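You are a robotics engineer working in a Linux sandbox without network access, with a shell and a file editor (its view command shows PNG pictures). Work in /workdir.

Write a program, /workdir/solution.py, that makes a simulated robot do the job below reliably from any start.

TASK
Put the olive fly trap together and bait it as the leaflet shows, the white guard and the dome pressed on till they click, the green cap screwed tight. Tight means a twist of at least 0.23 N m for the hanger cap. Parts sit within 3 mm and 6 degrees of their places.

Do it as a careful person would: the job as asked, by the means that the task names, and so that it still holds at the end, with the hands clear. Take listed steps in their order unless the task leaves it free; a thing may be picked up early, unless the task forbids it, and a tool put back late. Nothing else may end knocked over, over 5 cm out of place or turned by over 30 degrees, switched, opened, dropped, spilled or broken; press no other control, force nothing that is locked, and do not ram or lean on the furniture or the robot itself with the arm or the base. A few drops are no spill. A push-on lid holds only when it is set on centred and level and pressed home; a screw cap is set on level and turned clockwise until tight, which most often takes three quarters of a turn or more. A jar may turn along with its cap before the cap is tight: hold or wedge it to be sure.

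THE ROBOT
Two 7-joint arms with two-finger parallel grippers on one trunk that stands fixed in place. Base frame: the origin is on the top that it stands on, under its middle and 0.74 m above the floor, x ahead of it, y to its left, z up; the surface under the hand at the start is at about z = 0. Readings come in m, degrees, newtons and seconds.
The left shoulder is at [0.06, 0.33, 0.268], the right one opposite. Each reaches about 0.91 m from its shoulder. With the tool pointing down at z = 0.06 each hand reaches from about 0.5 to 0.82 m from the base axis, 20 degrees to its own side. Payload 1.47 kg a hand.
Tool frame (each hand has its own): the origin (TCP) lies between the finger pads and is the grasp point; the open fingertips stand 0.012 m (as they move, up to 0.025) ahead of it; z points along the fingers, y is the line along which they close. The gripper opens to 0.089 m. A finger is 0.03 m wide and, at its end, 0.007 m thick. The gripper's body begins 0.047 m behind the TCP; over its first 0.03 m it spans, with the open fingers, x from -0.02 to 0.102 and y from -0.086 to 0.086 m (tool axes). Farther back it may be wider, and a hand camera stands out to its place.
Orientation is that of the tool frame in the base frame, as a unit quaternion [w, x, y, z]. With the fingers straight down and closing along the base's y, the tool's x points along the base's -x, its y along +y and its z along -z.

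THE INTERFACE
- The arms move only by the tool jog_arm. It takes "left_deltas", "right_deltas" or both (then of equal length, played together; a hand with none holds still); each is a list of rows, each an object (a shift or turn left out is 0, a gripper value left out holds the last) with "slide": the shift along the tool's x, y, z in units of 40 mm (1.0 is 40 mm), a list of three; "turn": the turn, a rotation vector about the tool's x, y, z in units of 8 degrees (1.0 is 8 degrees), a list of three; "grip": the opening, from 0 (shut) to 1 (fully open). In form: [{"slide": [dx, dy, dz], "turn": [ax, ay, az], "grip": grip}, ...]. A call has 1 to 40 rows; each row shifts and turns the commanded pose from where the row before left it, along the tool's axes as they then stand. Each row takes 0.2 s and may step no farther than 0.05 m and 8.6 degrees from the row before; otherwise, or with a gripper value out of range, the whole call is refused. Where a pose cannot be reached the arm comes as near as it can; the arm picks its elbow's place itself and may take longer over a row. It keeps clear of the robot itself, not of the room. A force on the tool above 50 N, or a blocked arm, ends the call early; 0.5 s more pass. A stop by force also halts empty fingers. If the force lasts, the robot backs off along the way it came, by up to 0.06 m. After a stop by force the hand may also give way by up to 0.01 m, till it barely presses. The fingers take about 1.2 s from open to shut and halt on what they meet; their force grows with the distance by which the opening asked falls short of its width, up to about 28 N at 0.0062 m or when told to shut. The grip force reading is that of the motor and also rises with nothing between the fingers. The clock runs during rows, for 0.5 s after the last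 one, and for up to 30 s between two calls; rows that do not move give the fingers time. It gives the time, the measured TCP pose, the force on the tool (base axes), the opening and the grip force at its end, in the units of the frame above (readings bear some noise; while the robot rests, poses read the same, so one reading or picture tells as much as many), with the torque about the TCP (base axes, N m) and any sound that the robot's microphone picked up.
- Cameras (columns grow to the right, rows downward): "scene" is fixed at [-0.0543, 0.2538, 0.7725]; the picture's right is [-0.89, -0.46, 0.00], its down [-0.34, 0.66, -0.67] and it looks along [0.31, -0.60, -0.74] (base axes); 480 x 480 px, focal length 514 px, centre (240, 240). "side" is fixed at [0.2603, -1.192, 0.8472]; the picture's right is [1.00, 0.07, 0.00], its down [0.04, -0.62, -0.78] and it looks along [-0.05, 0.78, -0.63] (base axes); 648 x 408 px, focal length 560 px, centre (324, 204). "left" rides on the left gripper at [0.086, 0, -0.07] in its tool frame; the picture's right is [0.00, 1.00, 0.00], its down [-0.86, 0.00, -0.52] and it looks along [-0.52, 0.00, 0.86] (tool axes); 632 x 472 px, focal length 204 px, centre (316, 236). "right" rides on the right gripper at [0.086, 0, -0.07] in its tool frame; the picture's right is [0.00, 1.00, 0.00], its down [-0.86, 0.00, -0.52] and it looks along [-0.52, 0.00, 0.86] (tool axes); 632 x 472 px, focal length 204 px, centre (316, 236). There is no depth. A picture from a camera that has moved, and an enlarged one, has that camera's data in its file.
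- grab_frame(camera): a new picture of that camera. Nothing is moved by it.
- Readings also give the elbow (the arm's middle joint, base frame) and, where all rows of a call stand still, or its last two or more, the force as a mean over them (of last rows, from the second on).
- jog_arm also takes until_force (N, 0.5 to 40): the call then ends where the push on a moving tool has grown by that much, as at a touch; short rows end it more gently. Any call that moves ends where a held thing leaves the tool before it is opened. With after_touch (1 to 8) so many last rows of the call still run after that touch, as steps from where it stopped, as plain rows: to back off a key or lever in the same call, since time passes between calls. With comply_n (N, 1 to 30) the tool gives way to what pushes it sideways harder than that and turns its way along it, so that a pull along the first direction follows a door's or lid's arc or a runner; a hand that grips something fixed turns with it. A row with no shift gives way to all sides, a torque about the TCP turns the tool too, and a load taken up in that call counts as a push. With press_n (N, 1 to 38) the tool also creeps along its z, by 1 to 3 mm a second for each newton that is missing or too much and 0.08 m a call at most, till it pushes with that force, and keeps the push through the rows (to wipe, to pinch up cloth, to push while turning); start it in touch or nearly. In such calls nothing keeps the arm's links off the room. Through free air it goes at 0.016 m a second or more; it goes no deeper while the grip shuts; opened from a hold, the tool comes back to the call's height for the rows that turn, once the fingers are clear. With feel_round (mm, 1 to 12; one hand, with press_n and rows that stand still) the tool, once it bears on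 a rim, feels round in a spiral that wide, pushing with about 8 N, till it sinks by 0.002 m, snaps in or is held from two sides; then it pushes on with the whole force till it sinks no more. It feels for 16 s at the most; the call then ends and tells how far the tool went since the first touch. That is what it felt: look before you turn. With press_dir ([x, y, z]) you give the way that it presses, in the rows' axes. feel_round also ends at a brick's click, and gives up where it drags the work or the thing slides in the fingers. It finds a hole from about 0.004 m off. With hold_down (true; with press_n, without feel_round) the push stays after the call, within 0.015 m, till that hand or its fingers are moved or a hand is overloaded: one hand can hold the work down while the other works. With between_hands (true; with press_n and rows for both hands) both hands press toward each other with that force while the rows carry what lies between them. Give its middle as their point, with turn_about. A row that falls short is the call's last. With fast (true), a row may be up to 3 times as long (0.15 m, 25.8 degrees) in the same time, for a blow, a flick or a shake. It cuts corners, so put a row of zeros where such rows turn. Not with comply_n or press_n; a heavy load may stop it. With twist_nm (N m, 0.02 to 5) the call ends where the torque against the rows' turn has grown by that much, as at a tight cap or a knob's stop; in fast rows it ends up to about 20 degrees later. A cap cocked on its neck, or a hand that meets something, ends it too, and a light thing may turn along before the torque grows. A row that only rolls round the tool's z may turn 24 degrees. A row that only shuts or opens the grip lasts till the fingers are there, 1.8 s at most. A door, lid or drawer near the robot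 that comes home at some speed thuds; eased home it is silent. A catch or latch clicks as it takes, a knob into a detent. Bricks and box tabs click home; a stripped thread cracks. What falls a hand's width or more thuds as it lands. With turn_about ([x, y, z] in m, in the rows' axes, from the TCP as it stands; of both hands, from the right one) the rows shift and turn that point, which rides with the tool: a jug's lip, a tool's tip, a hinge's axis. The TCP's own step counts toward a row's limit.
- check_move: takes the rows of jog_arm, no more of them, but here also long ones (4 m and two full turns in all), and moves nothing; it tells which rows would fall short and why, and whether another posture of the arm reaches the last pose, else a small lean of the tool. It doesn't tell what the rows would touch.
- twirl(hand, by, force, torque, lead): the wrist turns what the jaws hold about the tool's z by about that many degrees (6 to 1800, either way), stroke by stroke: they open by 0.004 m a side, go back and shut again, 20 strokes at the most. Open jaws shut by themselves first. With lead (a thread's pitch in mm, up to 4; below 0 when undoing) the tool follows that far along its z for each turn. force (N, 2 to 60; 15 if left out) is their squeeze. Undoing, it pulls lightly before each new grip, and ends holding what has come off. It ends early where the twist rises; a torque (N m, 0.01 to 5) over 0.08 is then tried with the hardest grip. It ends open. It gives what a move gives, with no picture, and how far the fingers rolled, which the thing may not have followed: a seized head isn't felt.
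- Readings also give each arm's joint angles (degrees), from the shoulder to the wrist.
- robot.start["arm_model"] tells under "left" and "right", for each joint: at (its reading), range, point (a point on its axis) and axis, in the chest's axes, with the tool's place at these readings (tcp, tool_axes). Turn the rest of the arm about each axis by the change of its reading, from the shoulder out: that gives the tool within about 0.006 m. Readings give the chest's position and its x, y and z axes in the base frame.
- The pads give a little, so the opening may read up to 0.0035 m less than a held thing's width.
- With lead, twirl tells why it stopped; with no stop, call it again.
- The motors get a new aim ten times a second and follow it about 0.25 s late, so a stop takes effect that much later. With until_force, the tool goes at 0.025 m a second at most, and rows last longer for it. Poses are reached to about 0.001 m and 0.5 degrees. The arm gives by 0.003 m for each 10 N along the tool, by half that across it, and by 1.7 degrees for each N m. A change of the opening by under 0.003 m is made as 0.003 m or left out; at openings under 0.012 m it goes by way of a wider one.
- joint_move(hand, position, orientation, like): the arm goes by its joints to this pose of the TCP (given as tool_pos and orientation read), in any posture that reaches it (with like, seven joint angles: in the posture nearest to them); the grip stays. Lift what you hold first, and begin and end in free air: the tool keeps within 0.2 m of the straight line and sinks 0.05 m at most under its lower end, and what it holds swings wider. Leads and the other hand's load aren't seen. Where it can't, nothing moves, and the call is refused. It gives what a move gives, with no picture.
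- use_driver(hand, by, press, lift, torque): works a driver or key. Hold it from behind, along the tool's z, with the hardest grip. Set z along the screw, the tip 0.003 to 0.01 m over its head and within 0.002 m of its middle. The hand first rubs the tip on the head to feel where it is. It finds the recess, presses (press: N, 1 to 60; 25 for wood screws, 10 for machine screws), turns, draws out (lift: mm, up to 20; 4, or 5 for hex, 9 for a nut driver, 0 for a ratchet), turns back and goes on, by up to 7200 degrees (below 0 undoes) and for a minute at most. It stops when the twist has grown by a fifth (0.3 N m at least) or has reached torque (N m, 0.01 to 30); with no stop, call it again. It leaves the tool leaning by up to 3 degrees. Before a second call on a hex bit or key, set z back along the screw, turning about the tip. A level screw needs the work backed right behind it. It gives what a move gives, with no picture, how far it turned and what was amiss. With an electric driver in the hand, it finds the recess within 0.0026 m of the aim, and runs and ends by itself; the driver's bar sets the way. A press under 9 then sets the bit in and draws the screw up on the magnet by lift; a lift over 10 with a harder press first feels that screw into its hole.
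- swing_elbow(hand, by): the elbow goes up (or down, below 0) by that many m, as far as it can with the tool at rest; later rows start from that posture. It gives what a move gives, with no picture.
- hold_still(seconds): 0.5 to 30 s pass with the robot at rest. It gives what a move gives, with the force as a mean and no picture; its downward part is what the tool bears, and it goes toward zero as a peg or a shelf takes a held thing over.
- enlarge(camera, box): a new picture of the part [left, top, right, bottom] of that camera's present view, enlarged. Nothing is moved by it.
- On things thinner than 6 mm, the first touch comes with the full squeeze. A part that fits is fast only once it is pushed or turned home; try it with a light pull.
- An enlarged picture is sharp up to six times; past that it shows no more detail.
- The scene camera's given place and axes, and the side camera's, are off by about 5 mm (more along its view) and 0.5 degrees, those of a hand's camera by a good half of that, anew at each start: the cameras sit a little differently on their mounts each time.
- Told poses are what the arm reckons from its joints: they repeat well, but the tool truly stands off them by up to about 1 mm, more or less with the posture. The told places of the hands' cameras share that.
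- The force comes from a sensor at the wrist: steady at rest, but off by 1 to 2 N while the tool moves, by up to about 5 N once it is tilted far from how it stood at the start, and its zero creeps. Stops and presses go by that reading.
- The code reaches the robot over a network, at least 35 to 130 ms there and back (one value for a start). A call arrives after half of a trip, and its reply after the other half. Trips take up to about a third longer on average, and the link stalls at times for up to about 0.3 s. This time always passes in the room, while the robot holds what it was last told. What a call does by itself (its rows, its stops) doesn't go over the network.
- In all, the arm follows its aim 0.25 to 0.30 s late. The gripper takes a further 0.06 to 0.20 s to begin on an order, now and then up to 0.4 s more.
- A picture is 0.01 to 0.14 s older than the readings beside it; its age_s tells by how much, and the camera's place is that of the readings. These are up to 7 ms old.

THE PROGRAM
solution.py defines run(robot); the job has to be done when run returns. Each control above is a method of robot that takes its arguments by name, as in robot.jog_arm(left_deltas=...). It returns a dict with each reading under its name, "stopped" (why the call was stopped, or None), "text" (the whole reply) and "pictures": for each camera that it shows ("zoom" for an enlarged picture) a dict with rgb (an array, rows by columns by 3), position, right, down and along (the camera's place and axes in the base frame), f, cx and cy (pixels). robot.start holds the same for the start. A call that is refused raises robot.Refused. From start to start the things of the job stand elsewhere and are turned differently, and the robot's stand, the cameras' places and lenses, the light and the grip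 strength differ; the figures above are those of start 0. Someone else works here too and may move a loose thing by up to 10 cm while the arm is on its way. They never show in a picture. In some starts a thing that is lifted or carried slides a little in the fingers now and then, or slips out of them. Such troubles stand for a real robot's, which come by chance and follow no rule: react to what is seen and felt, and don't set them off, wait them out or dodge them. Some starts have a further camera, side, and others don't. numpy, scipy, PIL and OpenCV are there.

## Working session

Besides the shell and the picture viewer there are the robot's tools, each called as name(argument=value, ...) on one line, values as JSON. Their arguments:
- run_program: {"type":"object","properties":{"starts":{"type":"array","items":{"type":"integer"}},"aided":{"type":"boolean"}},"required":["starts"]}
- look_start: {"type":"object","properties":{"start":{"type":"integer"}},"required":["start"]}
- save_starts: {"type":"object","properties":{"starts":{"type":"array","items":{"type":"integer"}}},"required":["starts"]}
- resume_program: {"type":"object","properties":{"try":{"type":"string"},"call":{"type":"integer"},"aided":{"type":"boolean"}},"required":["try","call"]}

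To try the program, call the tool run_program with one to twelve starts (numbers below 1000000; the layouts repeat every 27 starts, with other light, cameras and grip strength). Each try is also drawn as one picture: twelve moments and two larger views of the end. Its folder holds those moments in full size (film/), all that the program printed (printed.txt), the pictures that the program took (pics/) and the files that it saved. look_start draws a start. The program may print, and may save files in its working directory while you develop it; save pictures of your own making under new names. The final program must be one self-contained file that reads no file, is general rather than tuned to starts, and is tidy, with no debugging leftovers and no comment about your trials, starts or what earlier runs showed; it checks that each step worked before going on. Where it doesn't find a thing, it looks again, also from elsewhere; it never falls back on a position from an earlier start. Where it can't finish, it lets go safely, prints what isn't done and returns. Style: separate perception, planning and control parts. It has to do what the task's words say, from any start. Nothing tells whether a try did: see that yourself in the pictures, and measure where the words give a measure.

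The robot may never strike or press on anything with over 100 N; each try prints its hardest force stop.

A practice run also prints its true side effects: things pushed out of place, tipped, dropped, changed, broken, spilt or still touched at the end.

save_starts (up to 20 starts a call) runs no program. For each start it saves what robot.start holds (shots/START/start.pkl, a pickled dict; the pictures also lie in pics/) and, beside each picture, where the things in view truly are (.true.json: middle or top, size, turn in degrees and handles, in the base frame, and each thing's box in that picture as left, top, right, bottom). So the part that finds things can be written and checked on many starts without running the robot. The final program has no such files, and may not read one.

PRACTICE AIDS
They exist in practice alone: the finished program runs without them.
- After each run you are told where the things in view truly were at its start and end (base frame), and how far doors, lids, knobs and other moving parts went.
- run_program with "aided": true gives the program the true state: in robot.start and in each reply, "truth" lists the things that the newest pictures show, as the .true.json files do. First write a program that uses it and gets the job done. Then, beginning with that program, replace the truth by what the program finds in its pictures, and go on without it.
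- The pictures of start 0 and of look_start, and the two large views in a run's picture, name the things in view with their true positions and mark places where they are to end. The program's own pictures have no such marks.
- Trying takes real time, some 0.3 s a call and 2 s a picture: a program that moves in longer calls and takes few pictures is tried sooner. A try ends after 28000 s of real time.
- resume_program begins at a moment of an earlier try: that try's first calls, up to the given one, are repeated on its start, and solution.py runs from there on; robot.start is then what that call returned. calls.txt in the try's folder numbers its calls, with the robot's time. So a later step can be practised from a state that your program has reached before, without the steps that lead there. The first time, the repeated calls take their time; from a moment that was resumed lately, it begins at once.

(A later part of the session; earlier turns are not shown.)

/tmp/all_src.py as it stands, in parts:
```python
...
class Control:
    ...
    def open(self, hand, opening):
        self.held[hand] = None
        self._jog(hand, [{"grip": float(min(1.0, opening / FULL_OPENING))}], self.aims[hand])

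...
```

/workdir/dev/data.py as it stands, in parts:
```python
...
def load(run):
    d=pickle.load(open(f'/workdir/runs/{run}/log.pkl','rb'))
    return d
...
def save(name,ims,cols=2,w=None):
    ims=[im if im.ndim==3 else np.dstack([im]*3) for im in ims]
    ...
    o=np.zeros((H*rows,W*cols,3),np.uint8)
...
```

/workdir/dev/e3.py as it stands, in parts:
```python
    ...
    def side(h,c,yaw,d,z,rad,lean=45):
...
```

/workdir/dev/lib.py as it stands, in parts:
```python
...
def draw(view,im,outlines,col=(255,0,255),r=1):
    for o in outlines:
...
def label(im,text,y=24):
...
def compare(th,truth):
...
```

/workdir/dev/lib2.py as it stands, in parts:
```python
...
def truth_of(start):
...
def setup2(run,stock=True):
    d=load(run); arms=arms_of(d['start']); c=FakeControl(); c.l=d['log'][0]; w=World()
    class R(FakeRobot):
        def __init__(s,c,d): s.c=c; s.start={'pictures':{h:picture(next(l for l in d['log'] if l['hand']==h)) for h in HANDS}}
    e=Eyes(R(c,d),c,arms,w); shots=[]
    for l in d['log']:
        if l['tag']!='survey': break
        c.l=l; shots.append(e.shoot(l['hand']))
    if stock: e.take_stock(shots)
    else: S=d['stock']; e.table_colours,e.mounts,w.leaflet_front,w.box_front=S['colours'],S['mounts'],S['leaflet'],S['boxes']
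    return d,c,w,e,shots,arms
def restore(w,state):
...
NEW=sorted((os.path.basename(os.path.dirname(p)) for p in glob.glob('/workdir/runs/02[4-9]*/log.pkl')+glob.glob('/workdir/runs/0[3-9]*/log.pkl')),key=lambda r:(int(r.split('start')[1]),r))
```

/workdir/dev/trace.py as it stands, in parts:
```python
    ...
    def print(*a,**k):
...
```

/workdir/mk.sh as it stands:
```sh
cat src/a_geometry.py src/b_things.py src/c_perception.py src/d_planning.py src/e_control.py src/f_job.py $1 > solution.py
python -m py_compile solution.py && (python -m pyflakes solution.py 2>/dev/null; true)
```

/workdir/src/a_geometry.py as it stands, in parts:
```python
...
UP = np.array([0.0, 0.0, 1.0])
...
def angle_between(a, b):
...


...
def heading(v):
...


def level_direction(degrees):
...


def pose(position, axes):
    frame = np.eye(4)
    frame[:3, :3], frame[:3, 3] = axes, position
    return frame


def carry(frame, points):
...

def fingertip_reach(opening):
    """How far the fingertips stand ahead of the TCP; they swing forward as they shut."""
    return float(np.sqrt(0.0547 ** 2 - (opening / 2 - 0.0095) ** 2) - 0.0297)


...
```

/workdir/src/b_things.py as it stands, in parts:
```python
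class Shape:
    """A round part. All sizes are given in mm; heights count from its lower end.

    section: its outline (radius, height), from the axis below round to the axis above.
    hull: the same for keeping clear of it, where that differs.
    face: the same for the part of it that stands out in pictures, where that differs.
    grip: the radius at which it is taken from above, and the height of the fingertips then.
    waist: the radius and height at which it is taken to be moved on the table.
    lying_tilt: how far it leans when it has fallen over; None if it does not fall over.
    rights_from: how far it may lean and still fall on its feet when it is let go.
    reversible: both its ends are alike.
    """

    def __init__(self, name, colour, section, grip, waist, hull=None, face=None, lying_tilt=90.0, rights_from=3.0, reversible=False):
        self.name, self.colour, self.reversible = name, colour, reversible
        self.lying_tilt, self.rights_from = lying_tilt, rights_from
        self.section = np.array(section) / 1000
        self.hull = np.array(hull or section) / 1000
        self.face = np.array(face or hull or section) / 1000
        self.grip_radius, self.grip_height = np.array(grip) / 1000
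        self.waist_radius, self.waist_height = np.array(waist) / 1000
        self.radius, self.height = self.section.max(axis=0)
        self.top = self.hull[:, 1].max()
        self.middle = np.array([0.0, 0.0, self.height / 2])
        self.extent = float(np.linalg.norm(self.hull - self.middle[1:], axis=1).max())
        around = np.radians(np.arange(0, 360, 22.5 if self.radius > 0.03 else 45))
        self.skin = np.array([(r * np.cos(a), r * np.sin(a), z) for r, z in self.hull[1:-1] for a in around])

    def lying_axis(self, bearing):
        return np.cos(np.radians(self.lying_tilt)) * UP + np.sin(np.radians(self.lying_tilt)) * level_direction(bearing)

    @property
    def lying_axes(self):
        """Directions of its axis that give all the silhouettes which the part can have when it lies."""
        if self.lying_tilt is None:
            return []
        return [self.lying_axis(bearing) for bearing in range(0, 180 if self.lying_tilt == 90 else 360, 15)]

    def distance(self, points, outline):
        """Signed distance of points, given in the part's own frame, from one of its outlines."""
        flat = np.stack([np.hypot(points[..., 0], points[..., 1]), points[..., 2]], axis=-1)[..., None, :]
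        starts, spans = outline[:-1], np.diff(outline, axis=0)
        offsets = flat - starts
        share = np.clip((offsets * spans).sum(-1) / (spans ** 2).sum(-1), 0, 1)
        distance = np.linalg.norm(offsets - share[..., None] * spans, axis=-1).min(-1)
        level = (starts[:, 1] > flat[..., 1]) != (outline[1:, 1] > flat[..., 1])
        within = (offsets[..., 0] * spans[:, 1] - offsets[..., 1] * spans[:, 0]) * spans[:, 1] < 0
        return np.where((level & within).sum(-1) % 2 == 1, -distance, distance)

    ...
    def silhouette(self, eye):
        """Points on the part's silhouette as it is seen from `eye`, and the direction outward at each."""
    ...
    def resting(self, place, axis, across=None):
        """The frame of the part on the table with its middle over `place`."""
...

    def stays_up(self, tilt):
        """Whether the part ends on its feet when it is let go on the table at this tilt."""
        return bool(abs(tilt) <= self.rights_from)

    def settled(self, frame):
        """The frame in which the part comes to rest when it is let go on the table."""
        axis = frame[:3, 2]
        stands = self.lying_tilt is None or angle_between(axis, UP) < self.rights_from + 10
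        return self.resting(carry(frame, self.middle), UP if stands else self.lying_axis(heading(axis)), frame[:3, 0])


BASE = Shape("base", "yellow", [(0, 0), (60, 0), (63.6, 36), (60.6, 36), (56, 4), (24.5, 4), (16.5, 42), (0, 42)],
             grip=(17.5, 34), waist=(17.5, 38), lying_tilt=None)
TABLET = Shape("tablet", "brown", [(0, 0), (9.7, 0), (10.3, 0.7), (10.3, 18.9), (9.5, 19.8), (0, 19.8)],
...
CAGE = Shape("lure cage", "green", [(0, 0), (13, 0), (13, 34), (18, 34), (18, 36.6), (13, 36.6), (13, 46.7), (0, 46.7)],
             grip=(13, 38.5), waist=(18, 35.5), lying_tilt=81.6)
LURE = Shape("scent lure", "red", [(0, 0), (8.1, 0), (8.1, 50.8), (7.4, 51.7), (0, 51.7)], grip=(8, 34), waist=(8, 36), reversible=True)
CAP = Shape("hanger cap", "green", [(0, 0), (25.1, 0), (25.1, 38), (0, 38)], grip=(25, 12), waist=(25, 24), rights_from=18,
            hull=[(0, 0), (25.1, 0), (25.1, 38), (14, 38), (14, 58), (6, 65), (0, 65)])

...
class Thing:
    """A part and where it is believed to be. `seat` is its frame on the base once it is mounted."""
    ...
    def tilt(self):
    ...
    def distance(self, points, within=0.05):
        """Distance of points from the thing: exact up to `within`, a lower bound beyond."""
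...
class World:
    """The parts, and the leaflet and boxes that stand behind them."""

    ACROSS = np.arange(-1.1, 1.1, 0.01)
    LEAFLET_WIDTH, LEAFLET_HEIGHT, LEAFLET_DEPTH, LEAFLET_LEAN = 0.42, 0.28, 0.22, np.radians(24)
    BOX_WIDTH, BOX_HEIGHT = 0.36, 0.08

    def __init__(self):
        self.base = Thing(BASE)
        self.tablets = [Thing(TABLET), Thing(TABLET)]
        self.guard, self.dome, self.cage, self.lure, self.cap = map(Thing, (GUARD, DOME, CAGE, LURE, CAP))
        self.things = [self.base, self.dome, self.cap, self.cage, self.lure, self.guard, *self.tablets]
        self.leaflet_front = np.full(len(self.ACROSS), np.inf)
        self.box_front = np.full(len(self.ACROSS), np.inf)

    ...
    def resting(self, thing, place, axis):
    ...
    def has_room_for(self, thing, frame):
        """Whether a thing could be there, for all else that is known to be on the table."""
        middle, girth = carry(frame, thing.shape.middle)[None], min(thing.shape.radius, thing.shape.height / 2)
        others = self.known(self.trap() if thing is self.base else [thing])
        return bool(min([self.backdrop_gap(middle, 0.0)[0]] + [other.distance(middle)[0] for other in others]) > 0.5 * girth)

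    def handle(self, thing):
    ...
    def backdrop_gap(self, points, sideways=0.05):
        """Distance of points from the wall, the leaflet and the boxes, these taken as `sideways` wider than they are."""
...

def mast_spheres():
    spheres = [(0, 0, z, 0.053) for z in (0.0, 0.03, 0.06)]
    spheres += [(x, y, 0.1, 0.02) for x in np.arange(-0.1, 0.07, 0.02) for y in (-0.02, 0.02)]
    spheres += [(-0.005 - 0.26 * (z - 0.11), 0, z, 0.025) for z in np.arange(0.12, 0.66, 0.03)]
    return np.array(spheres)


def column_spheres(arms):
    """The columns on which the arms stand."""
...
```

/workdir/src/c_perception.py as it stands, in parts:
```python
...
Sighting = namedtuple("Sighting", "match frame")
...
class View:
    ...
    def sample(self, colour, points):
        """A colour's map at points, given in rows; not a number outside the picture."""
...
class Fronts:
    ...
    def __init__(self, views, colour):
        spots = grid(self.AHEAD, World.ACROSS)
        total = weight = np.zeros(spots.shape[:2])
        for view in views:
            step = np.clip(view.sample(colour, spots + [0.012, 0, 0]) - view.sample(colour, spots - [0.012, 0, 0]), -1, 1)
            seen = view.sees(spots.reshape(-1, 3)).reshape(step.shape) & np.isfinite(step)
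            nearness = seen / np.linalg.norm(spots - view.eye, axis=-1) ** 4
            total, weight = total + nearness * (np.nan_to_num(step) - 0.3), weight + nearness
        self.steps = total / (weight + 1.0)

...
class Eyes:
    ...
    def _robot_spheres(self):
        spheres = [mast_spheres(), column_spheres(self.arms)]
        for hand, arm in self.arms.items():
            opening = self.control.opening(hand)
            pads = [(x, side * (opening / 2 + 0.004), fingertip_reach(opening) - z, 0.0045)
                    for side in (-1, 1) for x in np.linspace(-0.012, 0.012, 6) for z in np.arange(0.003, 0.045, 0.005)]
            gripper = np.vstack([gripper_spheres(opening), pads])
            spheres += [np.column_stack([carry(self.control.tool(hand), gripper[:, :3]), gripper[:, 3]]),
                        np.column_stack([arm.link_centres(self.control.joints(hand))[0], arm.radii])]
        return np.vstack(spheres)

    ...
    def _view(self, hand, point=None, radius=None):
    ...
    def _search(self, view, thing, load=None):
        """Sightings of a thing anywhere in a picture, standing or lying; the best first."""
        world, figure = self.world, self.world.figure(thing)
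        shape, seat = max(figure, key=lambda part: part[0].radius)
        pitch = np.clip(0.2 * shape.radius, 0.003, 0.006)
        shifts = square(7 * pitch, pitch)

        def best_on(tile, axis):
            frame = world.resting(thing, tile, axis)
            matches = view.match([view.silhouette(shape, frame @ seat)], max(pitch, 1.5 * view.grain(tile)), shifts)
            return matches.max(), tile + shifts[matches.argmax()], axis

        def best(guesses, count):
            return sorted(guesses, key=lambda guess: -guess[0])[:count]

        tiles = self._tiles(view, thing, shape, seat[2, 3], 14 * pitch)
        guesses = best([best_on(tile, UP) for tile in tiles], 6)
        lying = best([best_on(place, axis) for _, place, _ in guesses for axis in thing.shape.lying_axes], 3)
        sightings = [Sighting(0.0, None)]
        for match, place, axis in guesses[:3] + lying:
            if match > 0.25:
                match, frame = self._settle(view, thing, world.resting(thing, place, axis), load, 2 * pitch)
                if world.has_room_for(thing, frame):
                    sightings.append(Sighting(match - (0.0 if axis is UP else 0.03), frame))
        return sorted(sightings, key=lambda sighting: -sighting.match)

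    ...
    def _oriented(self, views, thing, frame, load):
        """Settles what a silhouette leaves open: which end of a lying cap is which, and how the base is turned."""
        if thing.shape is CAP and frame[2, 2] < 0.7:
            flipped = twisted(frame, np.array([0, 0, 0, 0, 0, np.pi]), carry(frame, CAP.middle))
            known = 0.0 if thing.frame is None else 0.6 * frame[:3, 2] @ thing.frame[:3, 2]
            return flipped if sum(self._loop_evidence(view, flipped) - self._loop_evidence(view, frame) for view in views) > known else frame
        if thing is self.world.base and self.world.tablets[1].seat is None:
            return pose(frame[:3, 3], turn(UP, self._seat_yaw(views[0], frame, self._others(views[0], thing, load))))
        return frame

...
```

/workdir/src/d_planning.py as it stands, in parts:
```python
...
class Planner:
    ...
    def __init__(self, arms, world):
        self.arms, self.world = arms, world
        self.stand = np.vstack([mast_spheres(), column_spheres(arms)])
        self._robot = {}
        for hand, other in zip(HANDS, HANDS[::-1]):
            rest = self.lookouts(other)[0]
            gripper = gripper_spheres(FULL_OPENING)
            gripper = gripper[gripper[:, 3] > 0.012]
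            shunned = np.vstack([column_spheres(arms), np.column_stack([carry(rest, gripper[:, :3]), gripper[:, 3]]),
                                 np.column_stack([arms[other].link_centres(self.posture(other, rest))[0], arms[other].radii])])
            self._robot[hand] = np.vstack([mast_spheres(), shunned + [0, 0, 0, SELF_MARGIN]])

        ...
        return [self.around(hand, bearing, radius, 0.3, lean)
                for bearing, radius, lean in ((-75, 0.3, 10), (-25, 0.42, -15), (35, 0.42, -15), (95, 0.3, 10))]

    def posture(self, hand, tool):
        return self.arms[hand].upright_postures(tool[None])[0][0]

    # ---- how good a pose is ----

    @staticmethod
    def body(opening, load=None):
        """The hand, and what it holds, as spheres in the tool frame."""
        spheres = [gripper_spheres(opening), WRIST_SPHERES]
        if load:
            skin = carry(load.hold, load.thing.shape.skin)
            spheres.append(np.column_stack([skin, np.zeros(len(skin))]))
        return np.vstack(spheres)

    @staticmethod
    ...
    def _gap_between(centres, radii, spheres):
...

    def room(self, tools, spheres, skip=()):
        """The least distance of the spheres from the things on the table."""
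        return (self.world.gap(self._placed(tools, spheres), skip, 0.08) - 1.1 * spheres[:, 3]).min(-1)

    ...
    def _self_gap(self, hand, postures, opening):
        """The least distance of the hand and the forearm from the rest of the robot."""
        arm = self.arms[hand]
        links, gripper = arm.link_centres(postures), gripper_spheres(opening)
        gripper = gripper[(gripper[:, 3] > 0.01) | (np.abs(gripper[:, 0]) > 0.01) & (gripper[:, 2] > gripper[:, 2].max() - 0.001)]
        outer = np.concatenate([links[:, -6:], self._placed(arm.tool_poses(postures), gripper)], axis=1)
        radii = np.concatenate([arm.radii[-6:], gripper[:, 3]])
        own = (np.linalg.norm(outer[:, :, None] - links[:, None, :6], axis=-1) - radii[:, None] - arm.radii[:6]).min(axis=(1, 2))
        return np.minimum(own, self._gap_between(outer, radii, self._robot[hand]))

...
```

```bash
cd /workdir; cp -r src src_025; python - <<'E'
import re
def sub(f,a,b,n=1):
    s=open('src/'+f).read(); assert s.count(a)>=1,(f,a); assert n!=1 or s.count(a)==1,(f,a,s.count(a)); open('src/'+f,'w').write(s.replace(a,b))
# geometry
sub('a_geometry.py','''def pose(position, axes):''','''def tilted(bearing, tilt):
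    """The direction that leans from straight up toward a bearing."""
    return np.cos(np.radians(tilt)) * UP + np.sin(np.radians(tilt)) * level_direction(bearing)


def pose(position, axes):''')
# things
sub('b_things.py','''    lying_tilt: how far it leans when it has fallen over; None if it does not fall over.
''','''    hub: the radius of what stands out from its end.
    lying_tilts: how far it may lean when it has fallen over; the first is on its side.
''')
sub('b_things.py','''hull=None, face=None, lying_tilt=90.0, rights_from=3.0, reversible=False):
        self.name, self.colour, self.reversible = name, colour, reversible
        self.lying_tilt, self.rights_from = lying_tilt, rights_from
''','''hull=None, face=None, hub=0, lying_tilts=(90,), rights_from=3, reversible=False):
        self.name, self.colour, self.reversible = name, colour, reversible
        self.hub, self.lying_tilts, self.rights_from = hub / 1000, lying_tilts, rights_from
''')
sub('b_things.py','''    def lying_axis(self, bearing):
        return np.cos(np.radians(self.lying_tilt)) * UP + np.sin(np.radians(self.lying_tilt)) * level_direction(bearing)

''','')
sub('b_things.py','''        if self.lying_tilt is None:
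            return []
        return [self.lying_axis(bearing) for bearing in range(0, 180 if self.lying_tilt == 90 else 360, 15)]
''','''        return [tilted(bearing, tilt) for tilt in self.lying_tilts for bearing in range(0, 180 if tilt == 90 else 360, 15)]
''')
sub('b_things.py','''    def stays_up(self, tilt):
        """Whether the part ends on its feet when it is let go on the table at this tilt."""
        return bool(abs(tilt) <= self.rights_from)

''','')
sub('b_things.py','''        axis = frame[:3, 2]
        stands = self.lying_tilt is None or angle_between(axis, UP) < self.rights_from + 10
        return self.resting(carry(frame, self.middle), UP if stands else self.lying_axis(heading(axis)), frame[:3, 0])
''','''        bearing, tilt = heading(frame[:3, 2]), angle_between(frame[:3, 2], UP)
        rest = min(self.lying_tilts, key=lambda rest: abs(rest - tilt), default=0) * (tilt > self.rights_from + 10)
        place = carry(frame, self.middle) - self.height / 2 * np.sin(np.radians(tilt)) * level_direction(bearing) * (rest == 0)
        return self.resting(place, tilted(bearing, rest), frame[:3, 0])
''')
sub('b_things.py','lying_tilt=None','lying_tilts=()',2)
sub('b_things.py','lying_tilt=81.6','lying_tilts=(81.6,), rights_from=12')
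sub('b_things.py','grip=(8, 34), waist=(8, 36), reversible=True','grip=(8, 34), waist=(8, 36), rights_from=7, reversible=True')
sub('b_things.py','''waist=(25, 24), rights_from=18,
            hull=''','''waist=(25, 24), rights_from=30,
            hub=16, lying_tilts=(90, 130), hull=''')
# perception
sub('c_perception.py','''            step = np.clip(view.sample(colour, spots + [0.012, 0, 0]) - view.sample(colour, spots - [0.012, 0, 0]), -1, 1)
''','''            beyond, before = (np.maximum(view.sample(colour, spots + [side, 0, 0]), 0) for side in (0.012, -0.012))
            step = np.clip(beyond - before, -1, 1)
''')
sub('c_perception.py','if thing.shape is CAP and frame[2, 2] < 0.7:','if thing.shape is CAP and abs(frame[2, 2]) < 0.3:')
E
cat > r3.py <<'E'
exec(open('dev/lib2.py').read())
for run in sys.argv[1:] or NEW:
    t0=time.time(); d,c,w,e,shots,arms=setup2(run); tr=truth_of(int(run.split('start')[1])); out=[]
    for t in tr:
        if 'leaf' in t['name'] or 'box' in t['name']:
            a=level_direction(t['yaw']); n=np.array([a[1],-a[0],0]); n*=np.sign(n[0]); m=np.array(t['centre'])-n*t['size'][1]/2
            F=w.leaflet_front if 'leaf' in t['name'] else w.box_front; on=np.isfinite(F)&(np.abs(World.ACROSS-m[1])<0.3); Y=World.ACROSS[on]
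            if not on.any(): out.append(t['name']+' MISSED'); continue
            err=F[on]-(m[0]+(Y-m[1])*a[0]/a[1]); out.append('%s dy %.0f dx %.0f..%.0f'%(t['name'][:5],(Y.mean()-m[1])*1000,err[0]*1000,err[-1]*1000))
    print(run,'%.0fs'%(time.time()-t0),' | '.join(out)); print('      ',' | '.join(f'{th.shape.name[:6]} {compare(th,tr)}' for th in w.things),flush=True)
E
python r3.py
```

```text
024_start0 19s fly t dy -9 dx -4..2 | right dy -6 dx 14..5
       base 0.6 y0.2 | dome 1.2 | hanger 1.1 h3 | lure c 1.0 | scent  1.0 | bee gu 1.2 | tablet 1.5 | tablet 1.4
024_start1 23s fly t dy -1 dx -0..2 | left  dy 6 dx -1..1 | right dy -6 dx 6..4
       base 1.9 y-0.6 | dome 1.8 | hanger 1.4 h-0 | lure c 2.1 | scent  0.2 | bee gu 0.5 | tablet 1.7 | tablet 2.3
025_start2 21s fly t dy -1 dx 3..3
       base 2.0 y1.0 | dome 2.0 | hanger 2.0 h4 | lure c 1.2 | scent  1.1 | bee gu 0.6 | tablet 0.9 | tablet 2.3
025_start3 24s fly t dy -4 dx 1..1 | right dy 4 dx 6..4
       base 3.2 y-0.6 | dome 2.6 | hanger 18.8 h-94 | lure c 1.4 | scent  0.9 | bee gu 1.7 | tablet 0.3 | tablet 0.5
025_start4 22s fly t dy -5 dx -1..-0 | left  dy 6 dx 4..6
       base 2.4 y1.7 | dome 1.7 | hanger 17.3 TILT(130/90) | lure c 1.1 | scent  2.4 | bee gu 1.3 | tablet 2.4 | tablet 1.5
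025_start5 22s fly t dy 4 dx 5..1 | left  dy -4 dx 4..6
       base 3.9 y-1.8 | dome 3.1 | hanger 0.1 h4 | lure c 0.9 | scent  0.8 | bee gu 2.0 | tablet 2.5 | tablet 1.1
025_start6 25s fly t dy 9 dx -1..3 | left  dy -4 dx -1..1
       base 3.3 y1.0 | dome 1.1 | hanger 1.0 h2 | lure c 2.3 | scent  2.1 | bee gu 709.0 TILT(90/0) | tablet 1.5 | tablet 2.9
025_start7 23s fly t dy -2 dx 1..1 | right dy -6 dx 9..0 | left  dy 6 dx 4..6
       base 3.5 y-0.6 | dome 1.6 | hanger 2.7 h-3 | lure c 0.5 | scent  0.3 | bee gu 0.3 | tablet 2.2 | tablet 0.9
025_start8 22s fly t dy -6 dx -0..-0 | left  dy 6 dx 4..6 | right dy -6 dx 9..0
       base 2.8 y3.1 | dome 1.2 | hanger 1.1 h2 | lure c 1.8 | scent  0.9 | bee gu 0.2 | tablet 0.4 | tablet 0.8
025_start9 22s fly t dy -4 dx -5..-2 | right dy -6 dx 1..-1 | left  dy -4 dx -1..1
       base 2.4 y-0.9 | dome 4.3 | hanger 13.7 TILT(130/90) | lure c 1.8 | scent  2.4 | bee gu 2.3 | tablet 3.0 | tablet 2.9
025_start10 22s fly t dy -9 dx 3..2 | left  dy 6 dx 4..6
       base 2.0 y-34.5 | dome 1.2 | hanger 1.2 h1 | lure c 0.9 | scent  1.0 | bee gu 0.5 | tablet 1.2 | tablet 1.0
025_start11 22s fly t dy -4 dx -4..-1 | right dy 4 dx 1..-1
       base 2.1 y-0.1 | dome 1.6 | hanger 3.0 TILT(130/90) | lure c 1.1 | scent  0.7 | bee gu 0.3 | tablet 1.7 | tablet 1.3
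025_start12 24s fly t dy -1 dx -5..2 | left  dy 6 dx 4..6
       base 2.5 y-0.1 | dome 0.3 | hanger 2.9 h5 | lure c 1.1 | scent  1.3 | bee gu 0.3 | tablet 1.3 | tablet 0.1
025_start13 21s fly t dy -3 dx -2..4 | right dy -6 dx 2..7 | left  dy 6 dx 4..6
       base 2.5 y-10.6 | dome 1.4 | hanger 9.7 TILT(0/90) | lure c 1.6 | scent  0.5 | bee gu 1.6 | tablet 0.2 | tablet 1.8
```

```bash
cd /workdir; cat > dev/ed.py <<'E'
def sub(f,a,b,n=1):
    s=open('/workdir/src/'+f).read(); assert s.count(a)>=1,(f,a); assert n!=1 or s.count(a)==1,(f,a,s.count(a)); open('/workdir/src/'+f,'w').write(s.replace(a,b))
def between(f,a,b,new):
    s=open('/workdir/src/'+f).read(); assert s.count(a)==1,(f,a,s.count(a)); i=s.index(a); j=s.index(b,i) if b else len(s); open('/workdir/src/'+f,'w').write(s[:i]+new+s[j:])
E
python - <<'E'
exec(open('dev/ed.py').read())
between('b_things.py','    @property\n    def lying_axes','    def distance(self, points, outline)','')
sub('c_perception.py','''        lying = best([best_on(place, axis) for _, place, _ in guesses for axis in thing.shape.lying_axes], 3)
        sightings = [Sighting(0.0, None)]
        for match, place, axis in guesses[:3] + lying:
''','''        places, guesses = [place for _, place, _ in guesses], guesses[:3]
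        for tilt in thing.shape.lying_tilts:
            axes = [tilted(bearing, tilt) for bearing in range(0, 180 if tilt == 90 else 360, 15)]
            guesses += best([max((best_on(place, axis) for place in places), key=lambda guess: guess[0]) for axis in axes], 3)
        sightings = [Sighting(0.0, None)]
        for match, place, axis in guesses:
''')
E
cat > r4.py <<'E'
exec(open('dev/lib2.py').read())
# cap hypotheses in every picture in which the cap was looked at
ims=[]
for run in sys.argv[1:] or NEW:
    d,c,w,e,shots,arms=setup2(run,False)
    for i,l in enumerate(d['log']):
        if l['tag'] not in('watch',) or l.get('thing')!=2 or l.get('load'): continue
        c.l=l; restore(w,l); v=e._view(l['hand']); S=e._search(v,w.cap); best={}
        for m,f in S:
            if f is not None: best.setdefault(int(round(angle_between(f[:3,2],UP),-1)),(m,f))
        print(run,i,'was %.0f'%w.cap.tilt,' '.join('%d: %.2f'%(k,m) for k,(m,f) in best.items()),flush=True)
        im=rgb(l).copy()
        if best: m,f=next(iter(best.values())); draw(v,im,[v.silhouette(CAP,f)],r=2)
        ims.append(label(label(im,'%s #%d'%(run[4:],i)),' '.join('%d:%.2f'%(k,m) for k,(m,f) in best.items()),50))
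for k in range(0,len(ims),30): save('a%d.png'%(k//30),ims[k:k+30],6,320)
print(len(ims))
E
python r4.py
```

```text
024_start0 51 was 90 90: 0.91 130: 0.57 0: 0.39
024_start0 54 was 0 0: 1.00 130: 0.67 90: 0.51
024_start1 47 was 90 90: 0.90 130: 0.58 0: 0.38
024_start1 50 was 0 0: 1.00 90: 0.55 130: 0.36
024_start1 54 was 0 0: 1.00 130: 0.73 90: 0.50
025_start2 50 was 90 90: 0.92 130: 0.58 0: 0.39
025_start2 53 was 90 90: 0.94 130: 0.60 0: 0.39
025_start2 55 was 90 90: 0.57 130: 0.45 0: 0.26
025_start3 65 was 90 90: 0.72 0: 0.52 130: 0.52
025_start3 67 was 90 90: 0.91 0: 0.46 130: 0.42
025_start3 71 was 90 90: 0.93 130: 0.62 0: 0.27
025_start3 73 was 90 90: 0.97 130: 0.64 0: 0.43
025_start3 76 was 90 90: 0.87 130: 0.46 0: 0.46
025_start3 78 was 90 90: 0.96 130: 0.60 0: 0.43
025_start3 80 was 0 0: 1.00 130: 0.58 90: 0.41
025_start3 82 was 0 0: 1.00 130: 0.72 90: 0.50
025_start4 52 was 90 90: 0.94 130: 0.49 0: 0.37
025_start4 54 was 90 90: 0.85 130: 0.65 0: 0.48
025_start5 49 was 90 90: 0.96 130: 0.57 0: 0.41
025_start5 53 was 90 90: 0.94 130: 0.58 0: 0.40
025_start7 47 was 90 90: 0.93 130: 0.58 0: 0.39
025_start7 50 was 0 0: 1.00 130: 0.75 90: 0.50
025_start10 68 was 90 90: 0.93 130: 0.58 0: 0.41
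025_start10 70 was 0 0: 1.00 130: 0.74 90: 0.56
025_start10 72 was 0 0: 0.99 90: 0.75 130: 0.60
025_start10 74 was 0 0: 1.00 130: 0.68 90: 0.52
025_start11 59 was 90 90: 0.93 130: 0.59 0: 0.40
025_start11 61 was 90 90: 0.86 130: 0.86 0: 0.46
025_start11 63 was 90 90: 0.92 130: 0.67 0: 0.37
025_start11 66 was 0 0: 1.00 130: 0.72 90: 0.51
025_start12 61 was 90 90: 0.97 130: 0.49 0: 0.44
025_start12 65 was 90 90: 0.97 130: 0.60 0: 0.38
025_start12 68 was 0 0: 0.99 130: 0.73 90: 0.51
025_start12 71 was 0 0: 1.00 130: 0.43 90: 0.34
025_start12 73 was 0 0: 0.98 130: 0.69 90: 0.47
025_start12 76 was 90 130: 0.93 90: 0.45 0: 0.33
025_start12 78 was 90 130: 0.96 90: 0.53 0: 0.32
025_start12 80 was 0 130: 0.96 0: 0.55 90: 0.39
025_start12 82 was 0 130: 0.90 0: 0.56 90: 0.53
025_start12 84 was 0 130: 0.89 90: 0.53 0: 0.48
025_start12 104 was 0 130: 0.87 90: 0.63 0: 0.46
025_start12 111 was 0 130: 0.92 90: 0.54 0: 0.51
025_start12 117 was 0 130: 0.92 90: 0.55 0: 0.46
025_start12 137 was 0 130: 0.90 90: 0.51 0: 0.48
025_start12 157 was 0 130: 0.97 90: 0.60 0: 0.35
025_start12 159 was 90 130: 0.92 90: 0.60 0: 0.36
025_start12 161 was 90 130: 0.96 90: 0.51 0: 0.25
025_start12 163 was 0 130: 0.96 0: 0.55 90: 0.40
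025_start12 165 was 0 130: 0.91 0: 0.55 90: 0.53
025_start13 53 was 0 90: 0.91 130: 0.48 0: 0.43
025_start13 67 was 90 90: 0.94 130: 0.55 0: 0.40
51
```

```bash
cd /workdir; grep take_stock runs/025_start6/trace.txt; python r3.py 025_start3 025_start4 025_start6 025_start9 025_start11 025_start13 025_start10
```

```text
     #6 take_stock  -> None  base at [221.0, 174.0, 21.0] tilt 0 h 90; dome at [157.0, -24.0, 54.0] tilt 0 h 0; hanger cap at [156.0, -182.0, 25.0] tilt 90 h -4; lure cage at [105.0, 202.0, 23.0] tilt 0 h 0; scent lure at [53.0, 200.0, 26.0] tilt 0 h 0; bee guard at [110.0, -329.0, 21.0] tilt 90 h 15; tablet at [271.0, 363.0, 10.0] tilt 0 h 0; tablet at [110.0, 149.0, 10.0] tilt 0 h 0
025_start3 23s fly t dy -4 dx 1..1 | right dy 4 dx 6..4
       base 3.2 y-0.6 | dome 2.6 | hanger 18.7 h-94 | lure c 1.4 | scent  0.9 | bee gu 1.7 | tablet 0.3 | tablet 0.5
025_start4 21s fly t dy -5 dx -1..-0 | left  dy 6 dx 4..6
       base 2.4 y1.7 | dome 1.7 | hanger 0.7 h4 | lure c 1.1 | scent  2.4 | bee gu 1.3 | tablet 2.4 | tablet 1.5Traceback (most recent call last):
  File "/workdir/r3.py", line 3, in <module>
    t0=time.time(); d,c,w,e,shots,arms=setup2(run); tr=truth_of(int(run.split('start')[1])); out=[]
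                                       ~~~~~~^^^^^
  File "<string>", line 16, in setup2
  File "/tmp/all_src.py", line 867, in take_stock
    frames = [frame for view in views for match, frame in self._search(view, thing) if match > GOOD_MATCH]
                                                          ~~~~~~~~~~~~^^^^^^^^^^^^^
  File "/tmp/all_src.py", line 795, in _search
    guesses += best([max((best_on(place, axis) for place in places), key=lambda guess: guess[0]) for axis in axes], 3)
                     ~~~^^^^^^^^^^^^^^^^^^^^^^^^^^^^^^^^^^^^^^^^^^^^^^^^^^^^^^^^^^^^^^^^^^^^^^^^
ValueError: max() iterable argument is empty
```

View /workdir/v/a0.png

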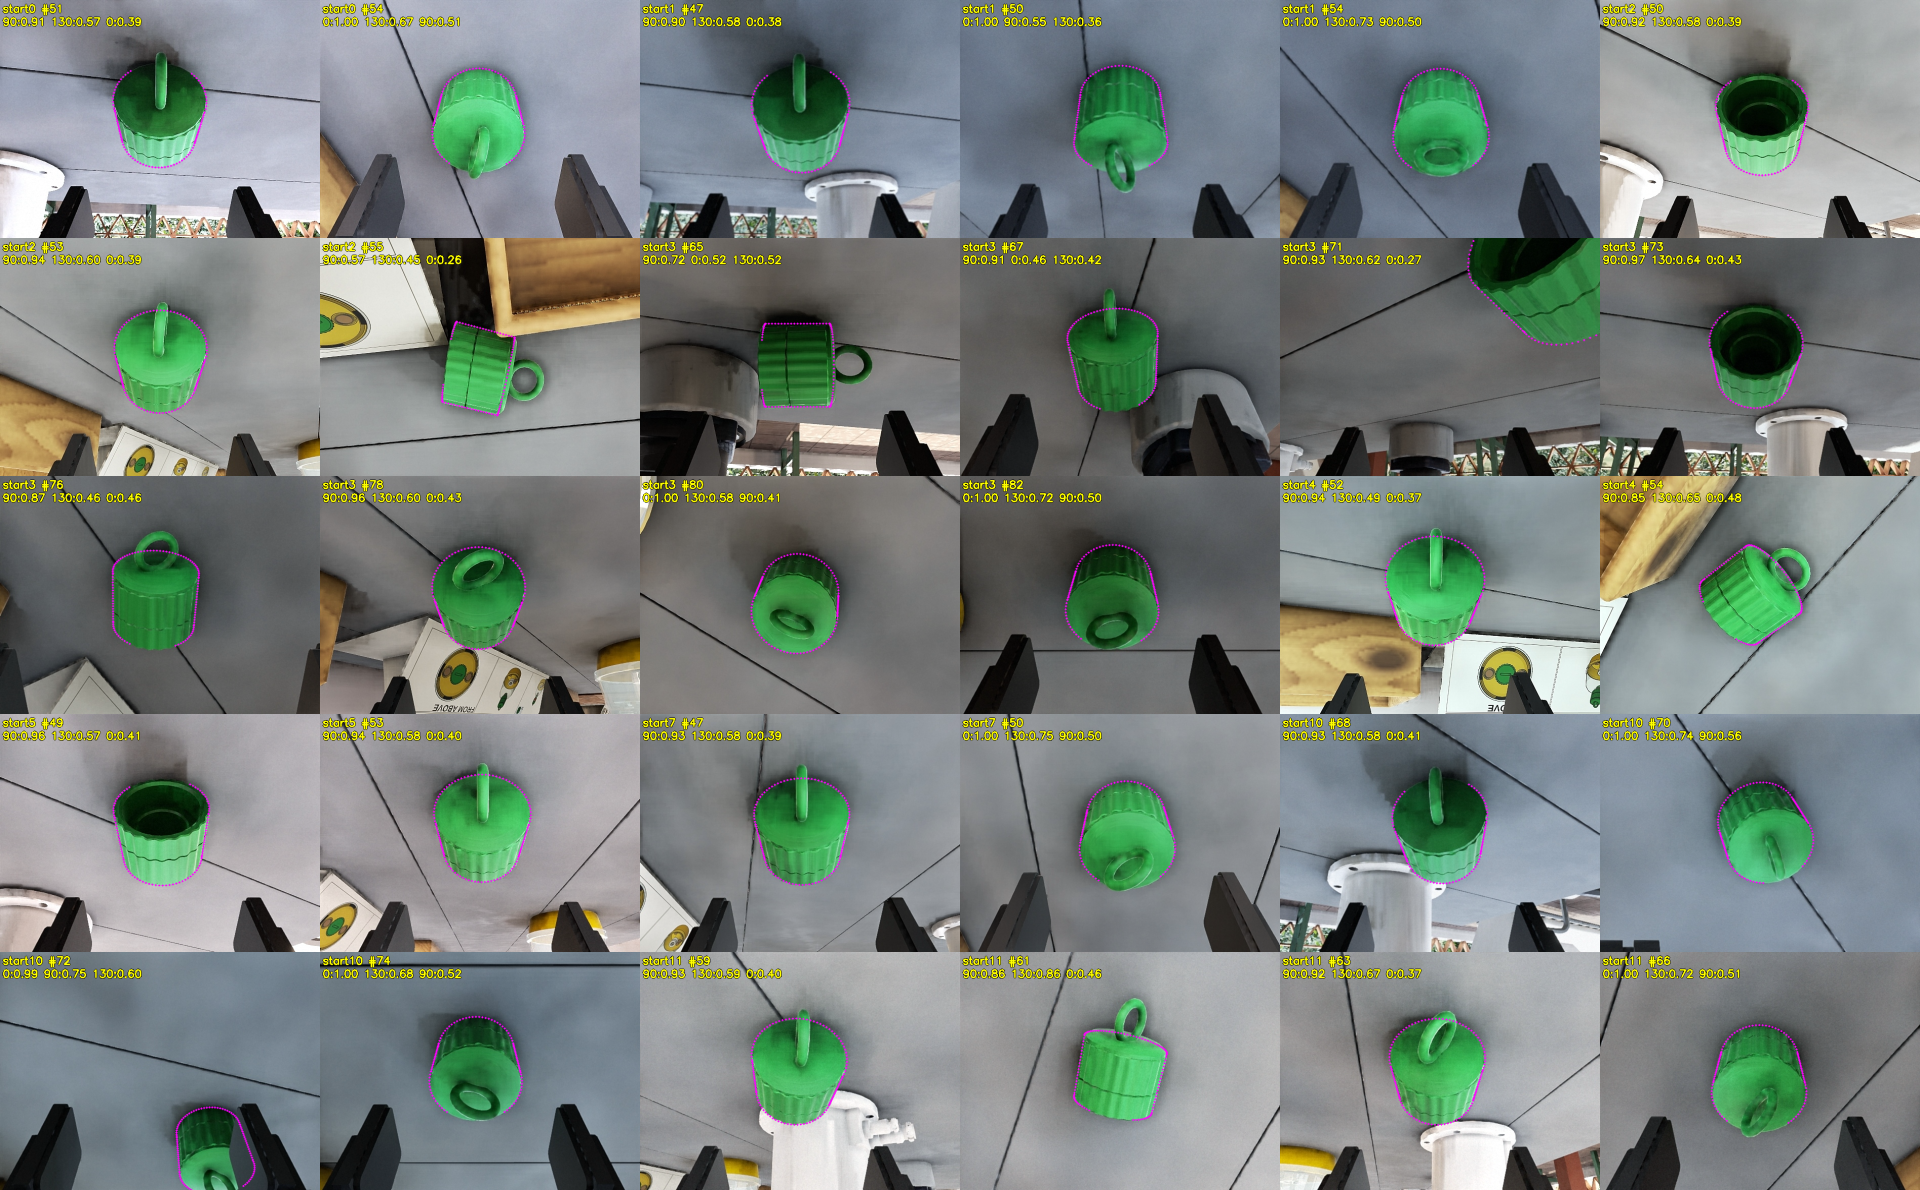

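```bash
cd /workdir; python - <<'E'
exec(open('dev/ed.py').read())
sub('c_perception.py','''            guesses += best([max((best_on(place, axis) for place in places), key=lambda guess: guess[0]) for axis in axes], 3)
''','''            guesses += best([guess for axis in axes for guess in best([best_on(place, axis) for place in places], 1)], 3)
''')
s=open('src/b_things.py').read(); i=s.index('\n\ndef mast_spheres'); tail=s[i:]; open('src/b_things.py','w').write(s[:i])
open('src/a_geometry.py','a').write(tail)
sub('b_things.py','''    """The parts, and the leaflet and boxes that stand behind them."""''','''    """The parts, the leaflet and boxes that stand behind them, and the robot's own stand (as spheres)."""''')
sub('b_things.py','''    def __init__(self):
        self.base = Thing(BASE)
''','''    def __init__(self, stand):
        self.stand = stand
        self.base = Thing(BASE)
''')
sub('b_things.py','''        return bool(min([self.backdrop_gap(middle, 0.0)[0]] + [other.distance(middle)[0] for other in others]) > 0.5 * girth)
''','''        gaps = [self.backdrop_gap(middle, 0.0)[0], sphere_gap(middle, 0.0, self.stand), *(other.distance(middle)[0] for other in others)]
        return min(gaps) > 0.5 * girth
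''')
sub('a_geometry.py','''def fingertip_reach(opening):''','''def sphere_gap(centres, radii, spheres):
    """The least distance of a set of spheres, or of each of many sets, from other spheres (x, y, z, radius)."""
    squares = (centres ** 2).sum(-1)[..., None] + (spheres[:, :3] ** 2).sum(-1) - 2 * centres @ spheres[:, :3].T
    return ((np.sqrt(np.abs(squares)) - spheres[:, 3]).min(-1) - radii).min(-1)


def fingertip_reach(opening):''')
between('d_planning.py','    @staticmethod\n    def _gap_between','    def room(','')
sub('d_planning.py','self._gap_between(','sphere_gap(',2)
sub('d_planning.py','        self.stand = np.vstack([mast_spheres(), column_spheres(arms)])\n','')
sub('d_planning.py','self.stand','self.world.stand',2)
sub('c_perception.py','spheres = [mast_spheres(), column_spheres(self.arms)]','spheres = [self.world.stand]')
sub('f_job.py','World()','World(np.vstack([mast_spheres(), column_spheres(arms)]))')
E
sed -i 's/w=World()$/w=World(np.vstack([mast_spheres(),column_spheres(arms)]))/' dev/lib2.py; python r3.py 025_start6 025_start9 025_start11 025_start13 025_start10; python - <<'E'
exec(open('/workdir/dev/lib2.py').read())
print([t['centre'] for t in truth_of(6) if 'guard' in t['name']])
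d=load('025_start6'); save('a.png',[rgb(l) for l in d['log'][:6]],3,632)
E
```

```text
025_start6 24s fly t dy 9 dx -1..3 | left  dy -4 dx -1..1
       base 3.3 y1.0 | dome 1.1 | hanger 1.0 h2 | lure c 2.3 | scent  2.1 | bee gu 0.5 | tablet 1.5 | tablet 2.9
025_start9 20s fly t dy -4 dx -5..-2 | right dy -6 dx 1..-1 | left  dy -4 dx -1..1
       base 2.4 y-0.9 | dome 4.3 | hanger 13.7 TILT(130/90) | lure c 1.8 | scent  2.4 | bee gu 2.3 | tablet 3.0 | tablet 2.9
025_start11 21s fly t dy -4 dx -4..-1 | right dy 4 dx 1..-1
       base 2.1 y-0.1 | dome 1.6 | hanger 2.6 TILT(130/90) | lure c 1.1 | scent  0.7 | bee gu 0.3 | tablet 1.7 | tablet 1.3
025_start13 21s fly t dy -3 dx -2..4 | right dy -6 dx 2..7 | left  dy 6 dx 4..6
       base 2.5 y-10.6 | dome 1.4 | hanger 9.7 TILT(0/90) | lure c 1.6 | scent  0.5 | bee gu 1.6 | tablet 0.2 | tablet 1.8
025_start10 22s fly t dy -9 dx 3..2 | left  dy 6 dx 4..6
       base 2.0 y-34.5 | dome 1.2 | hanger 1.1 h-1 | lure c 0.9 | scent  1.0 | bee gu 0.5 | tablet 1.2 | tablet 1.0
[[0.208, 0.373, 0.007]]
```

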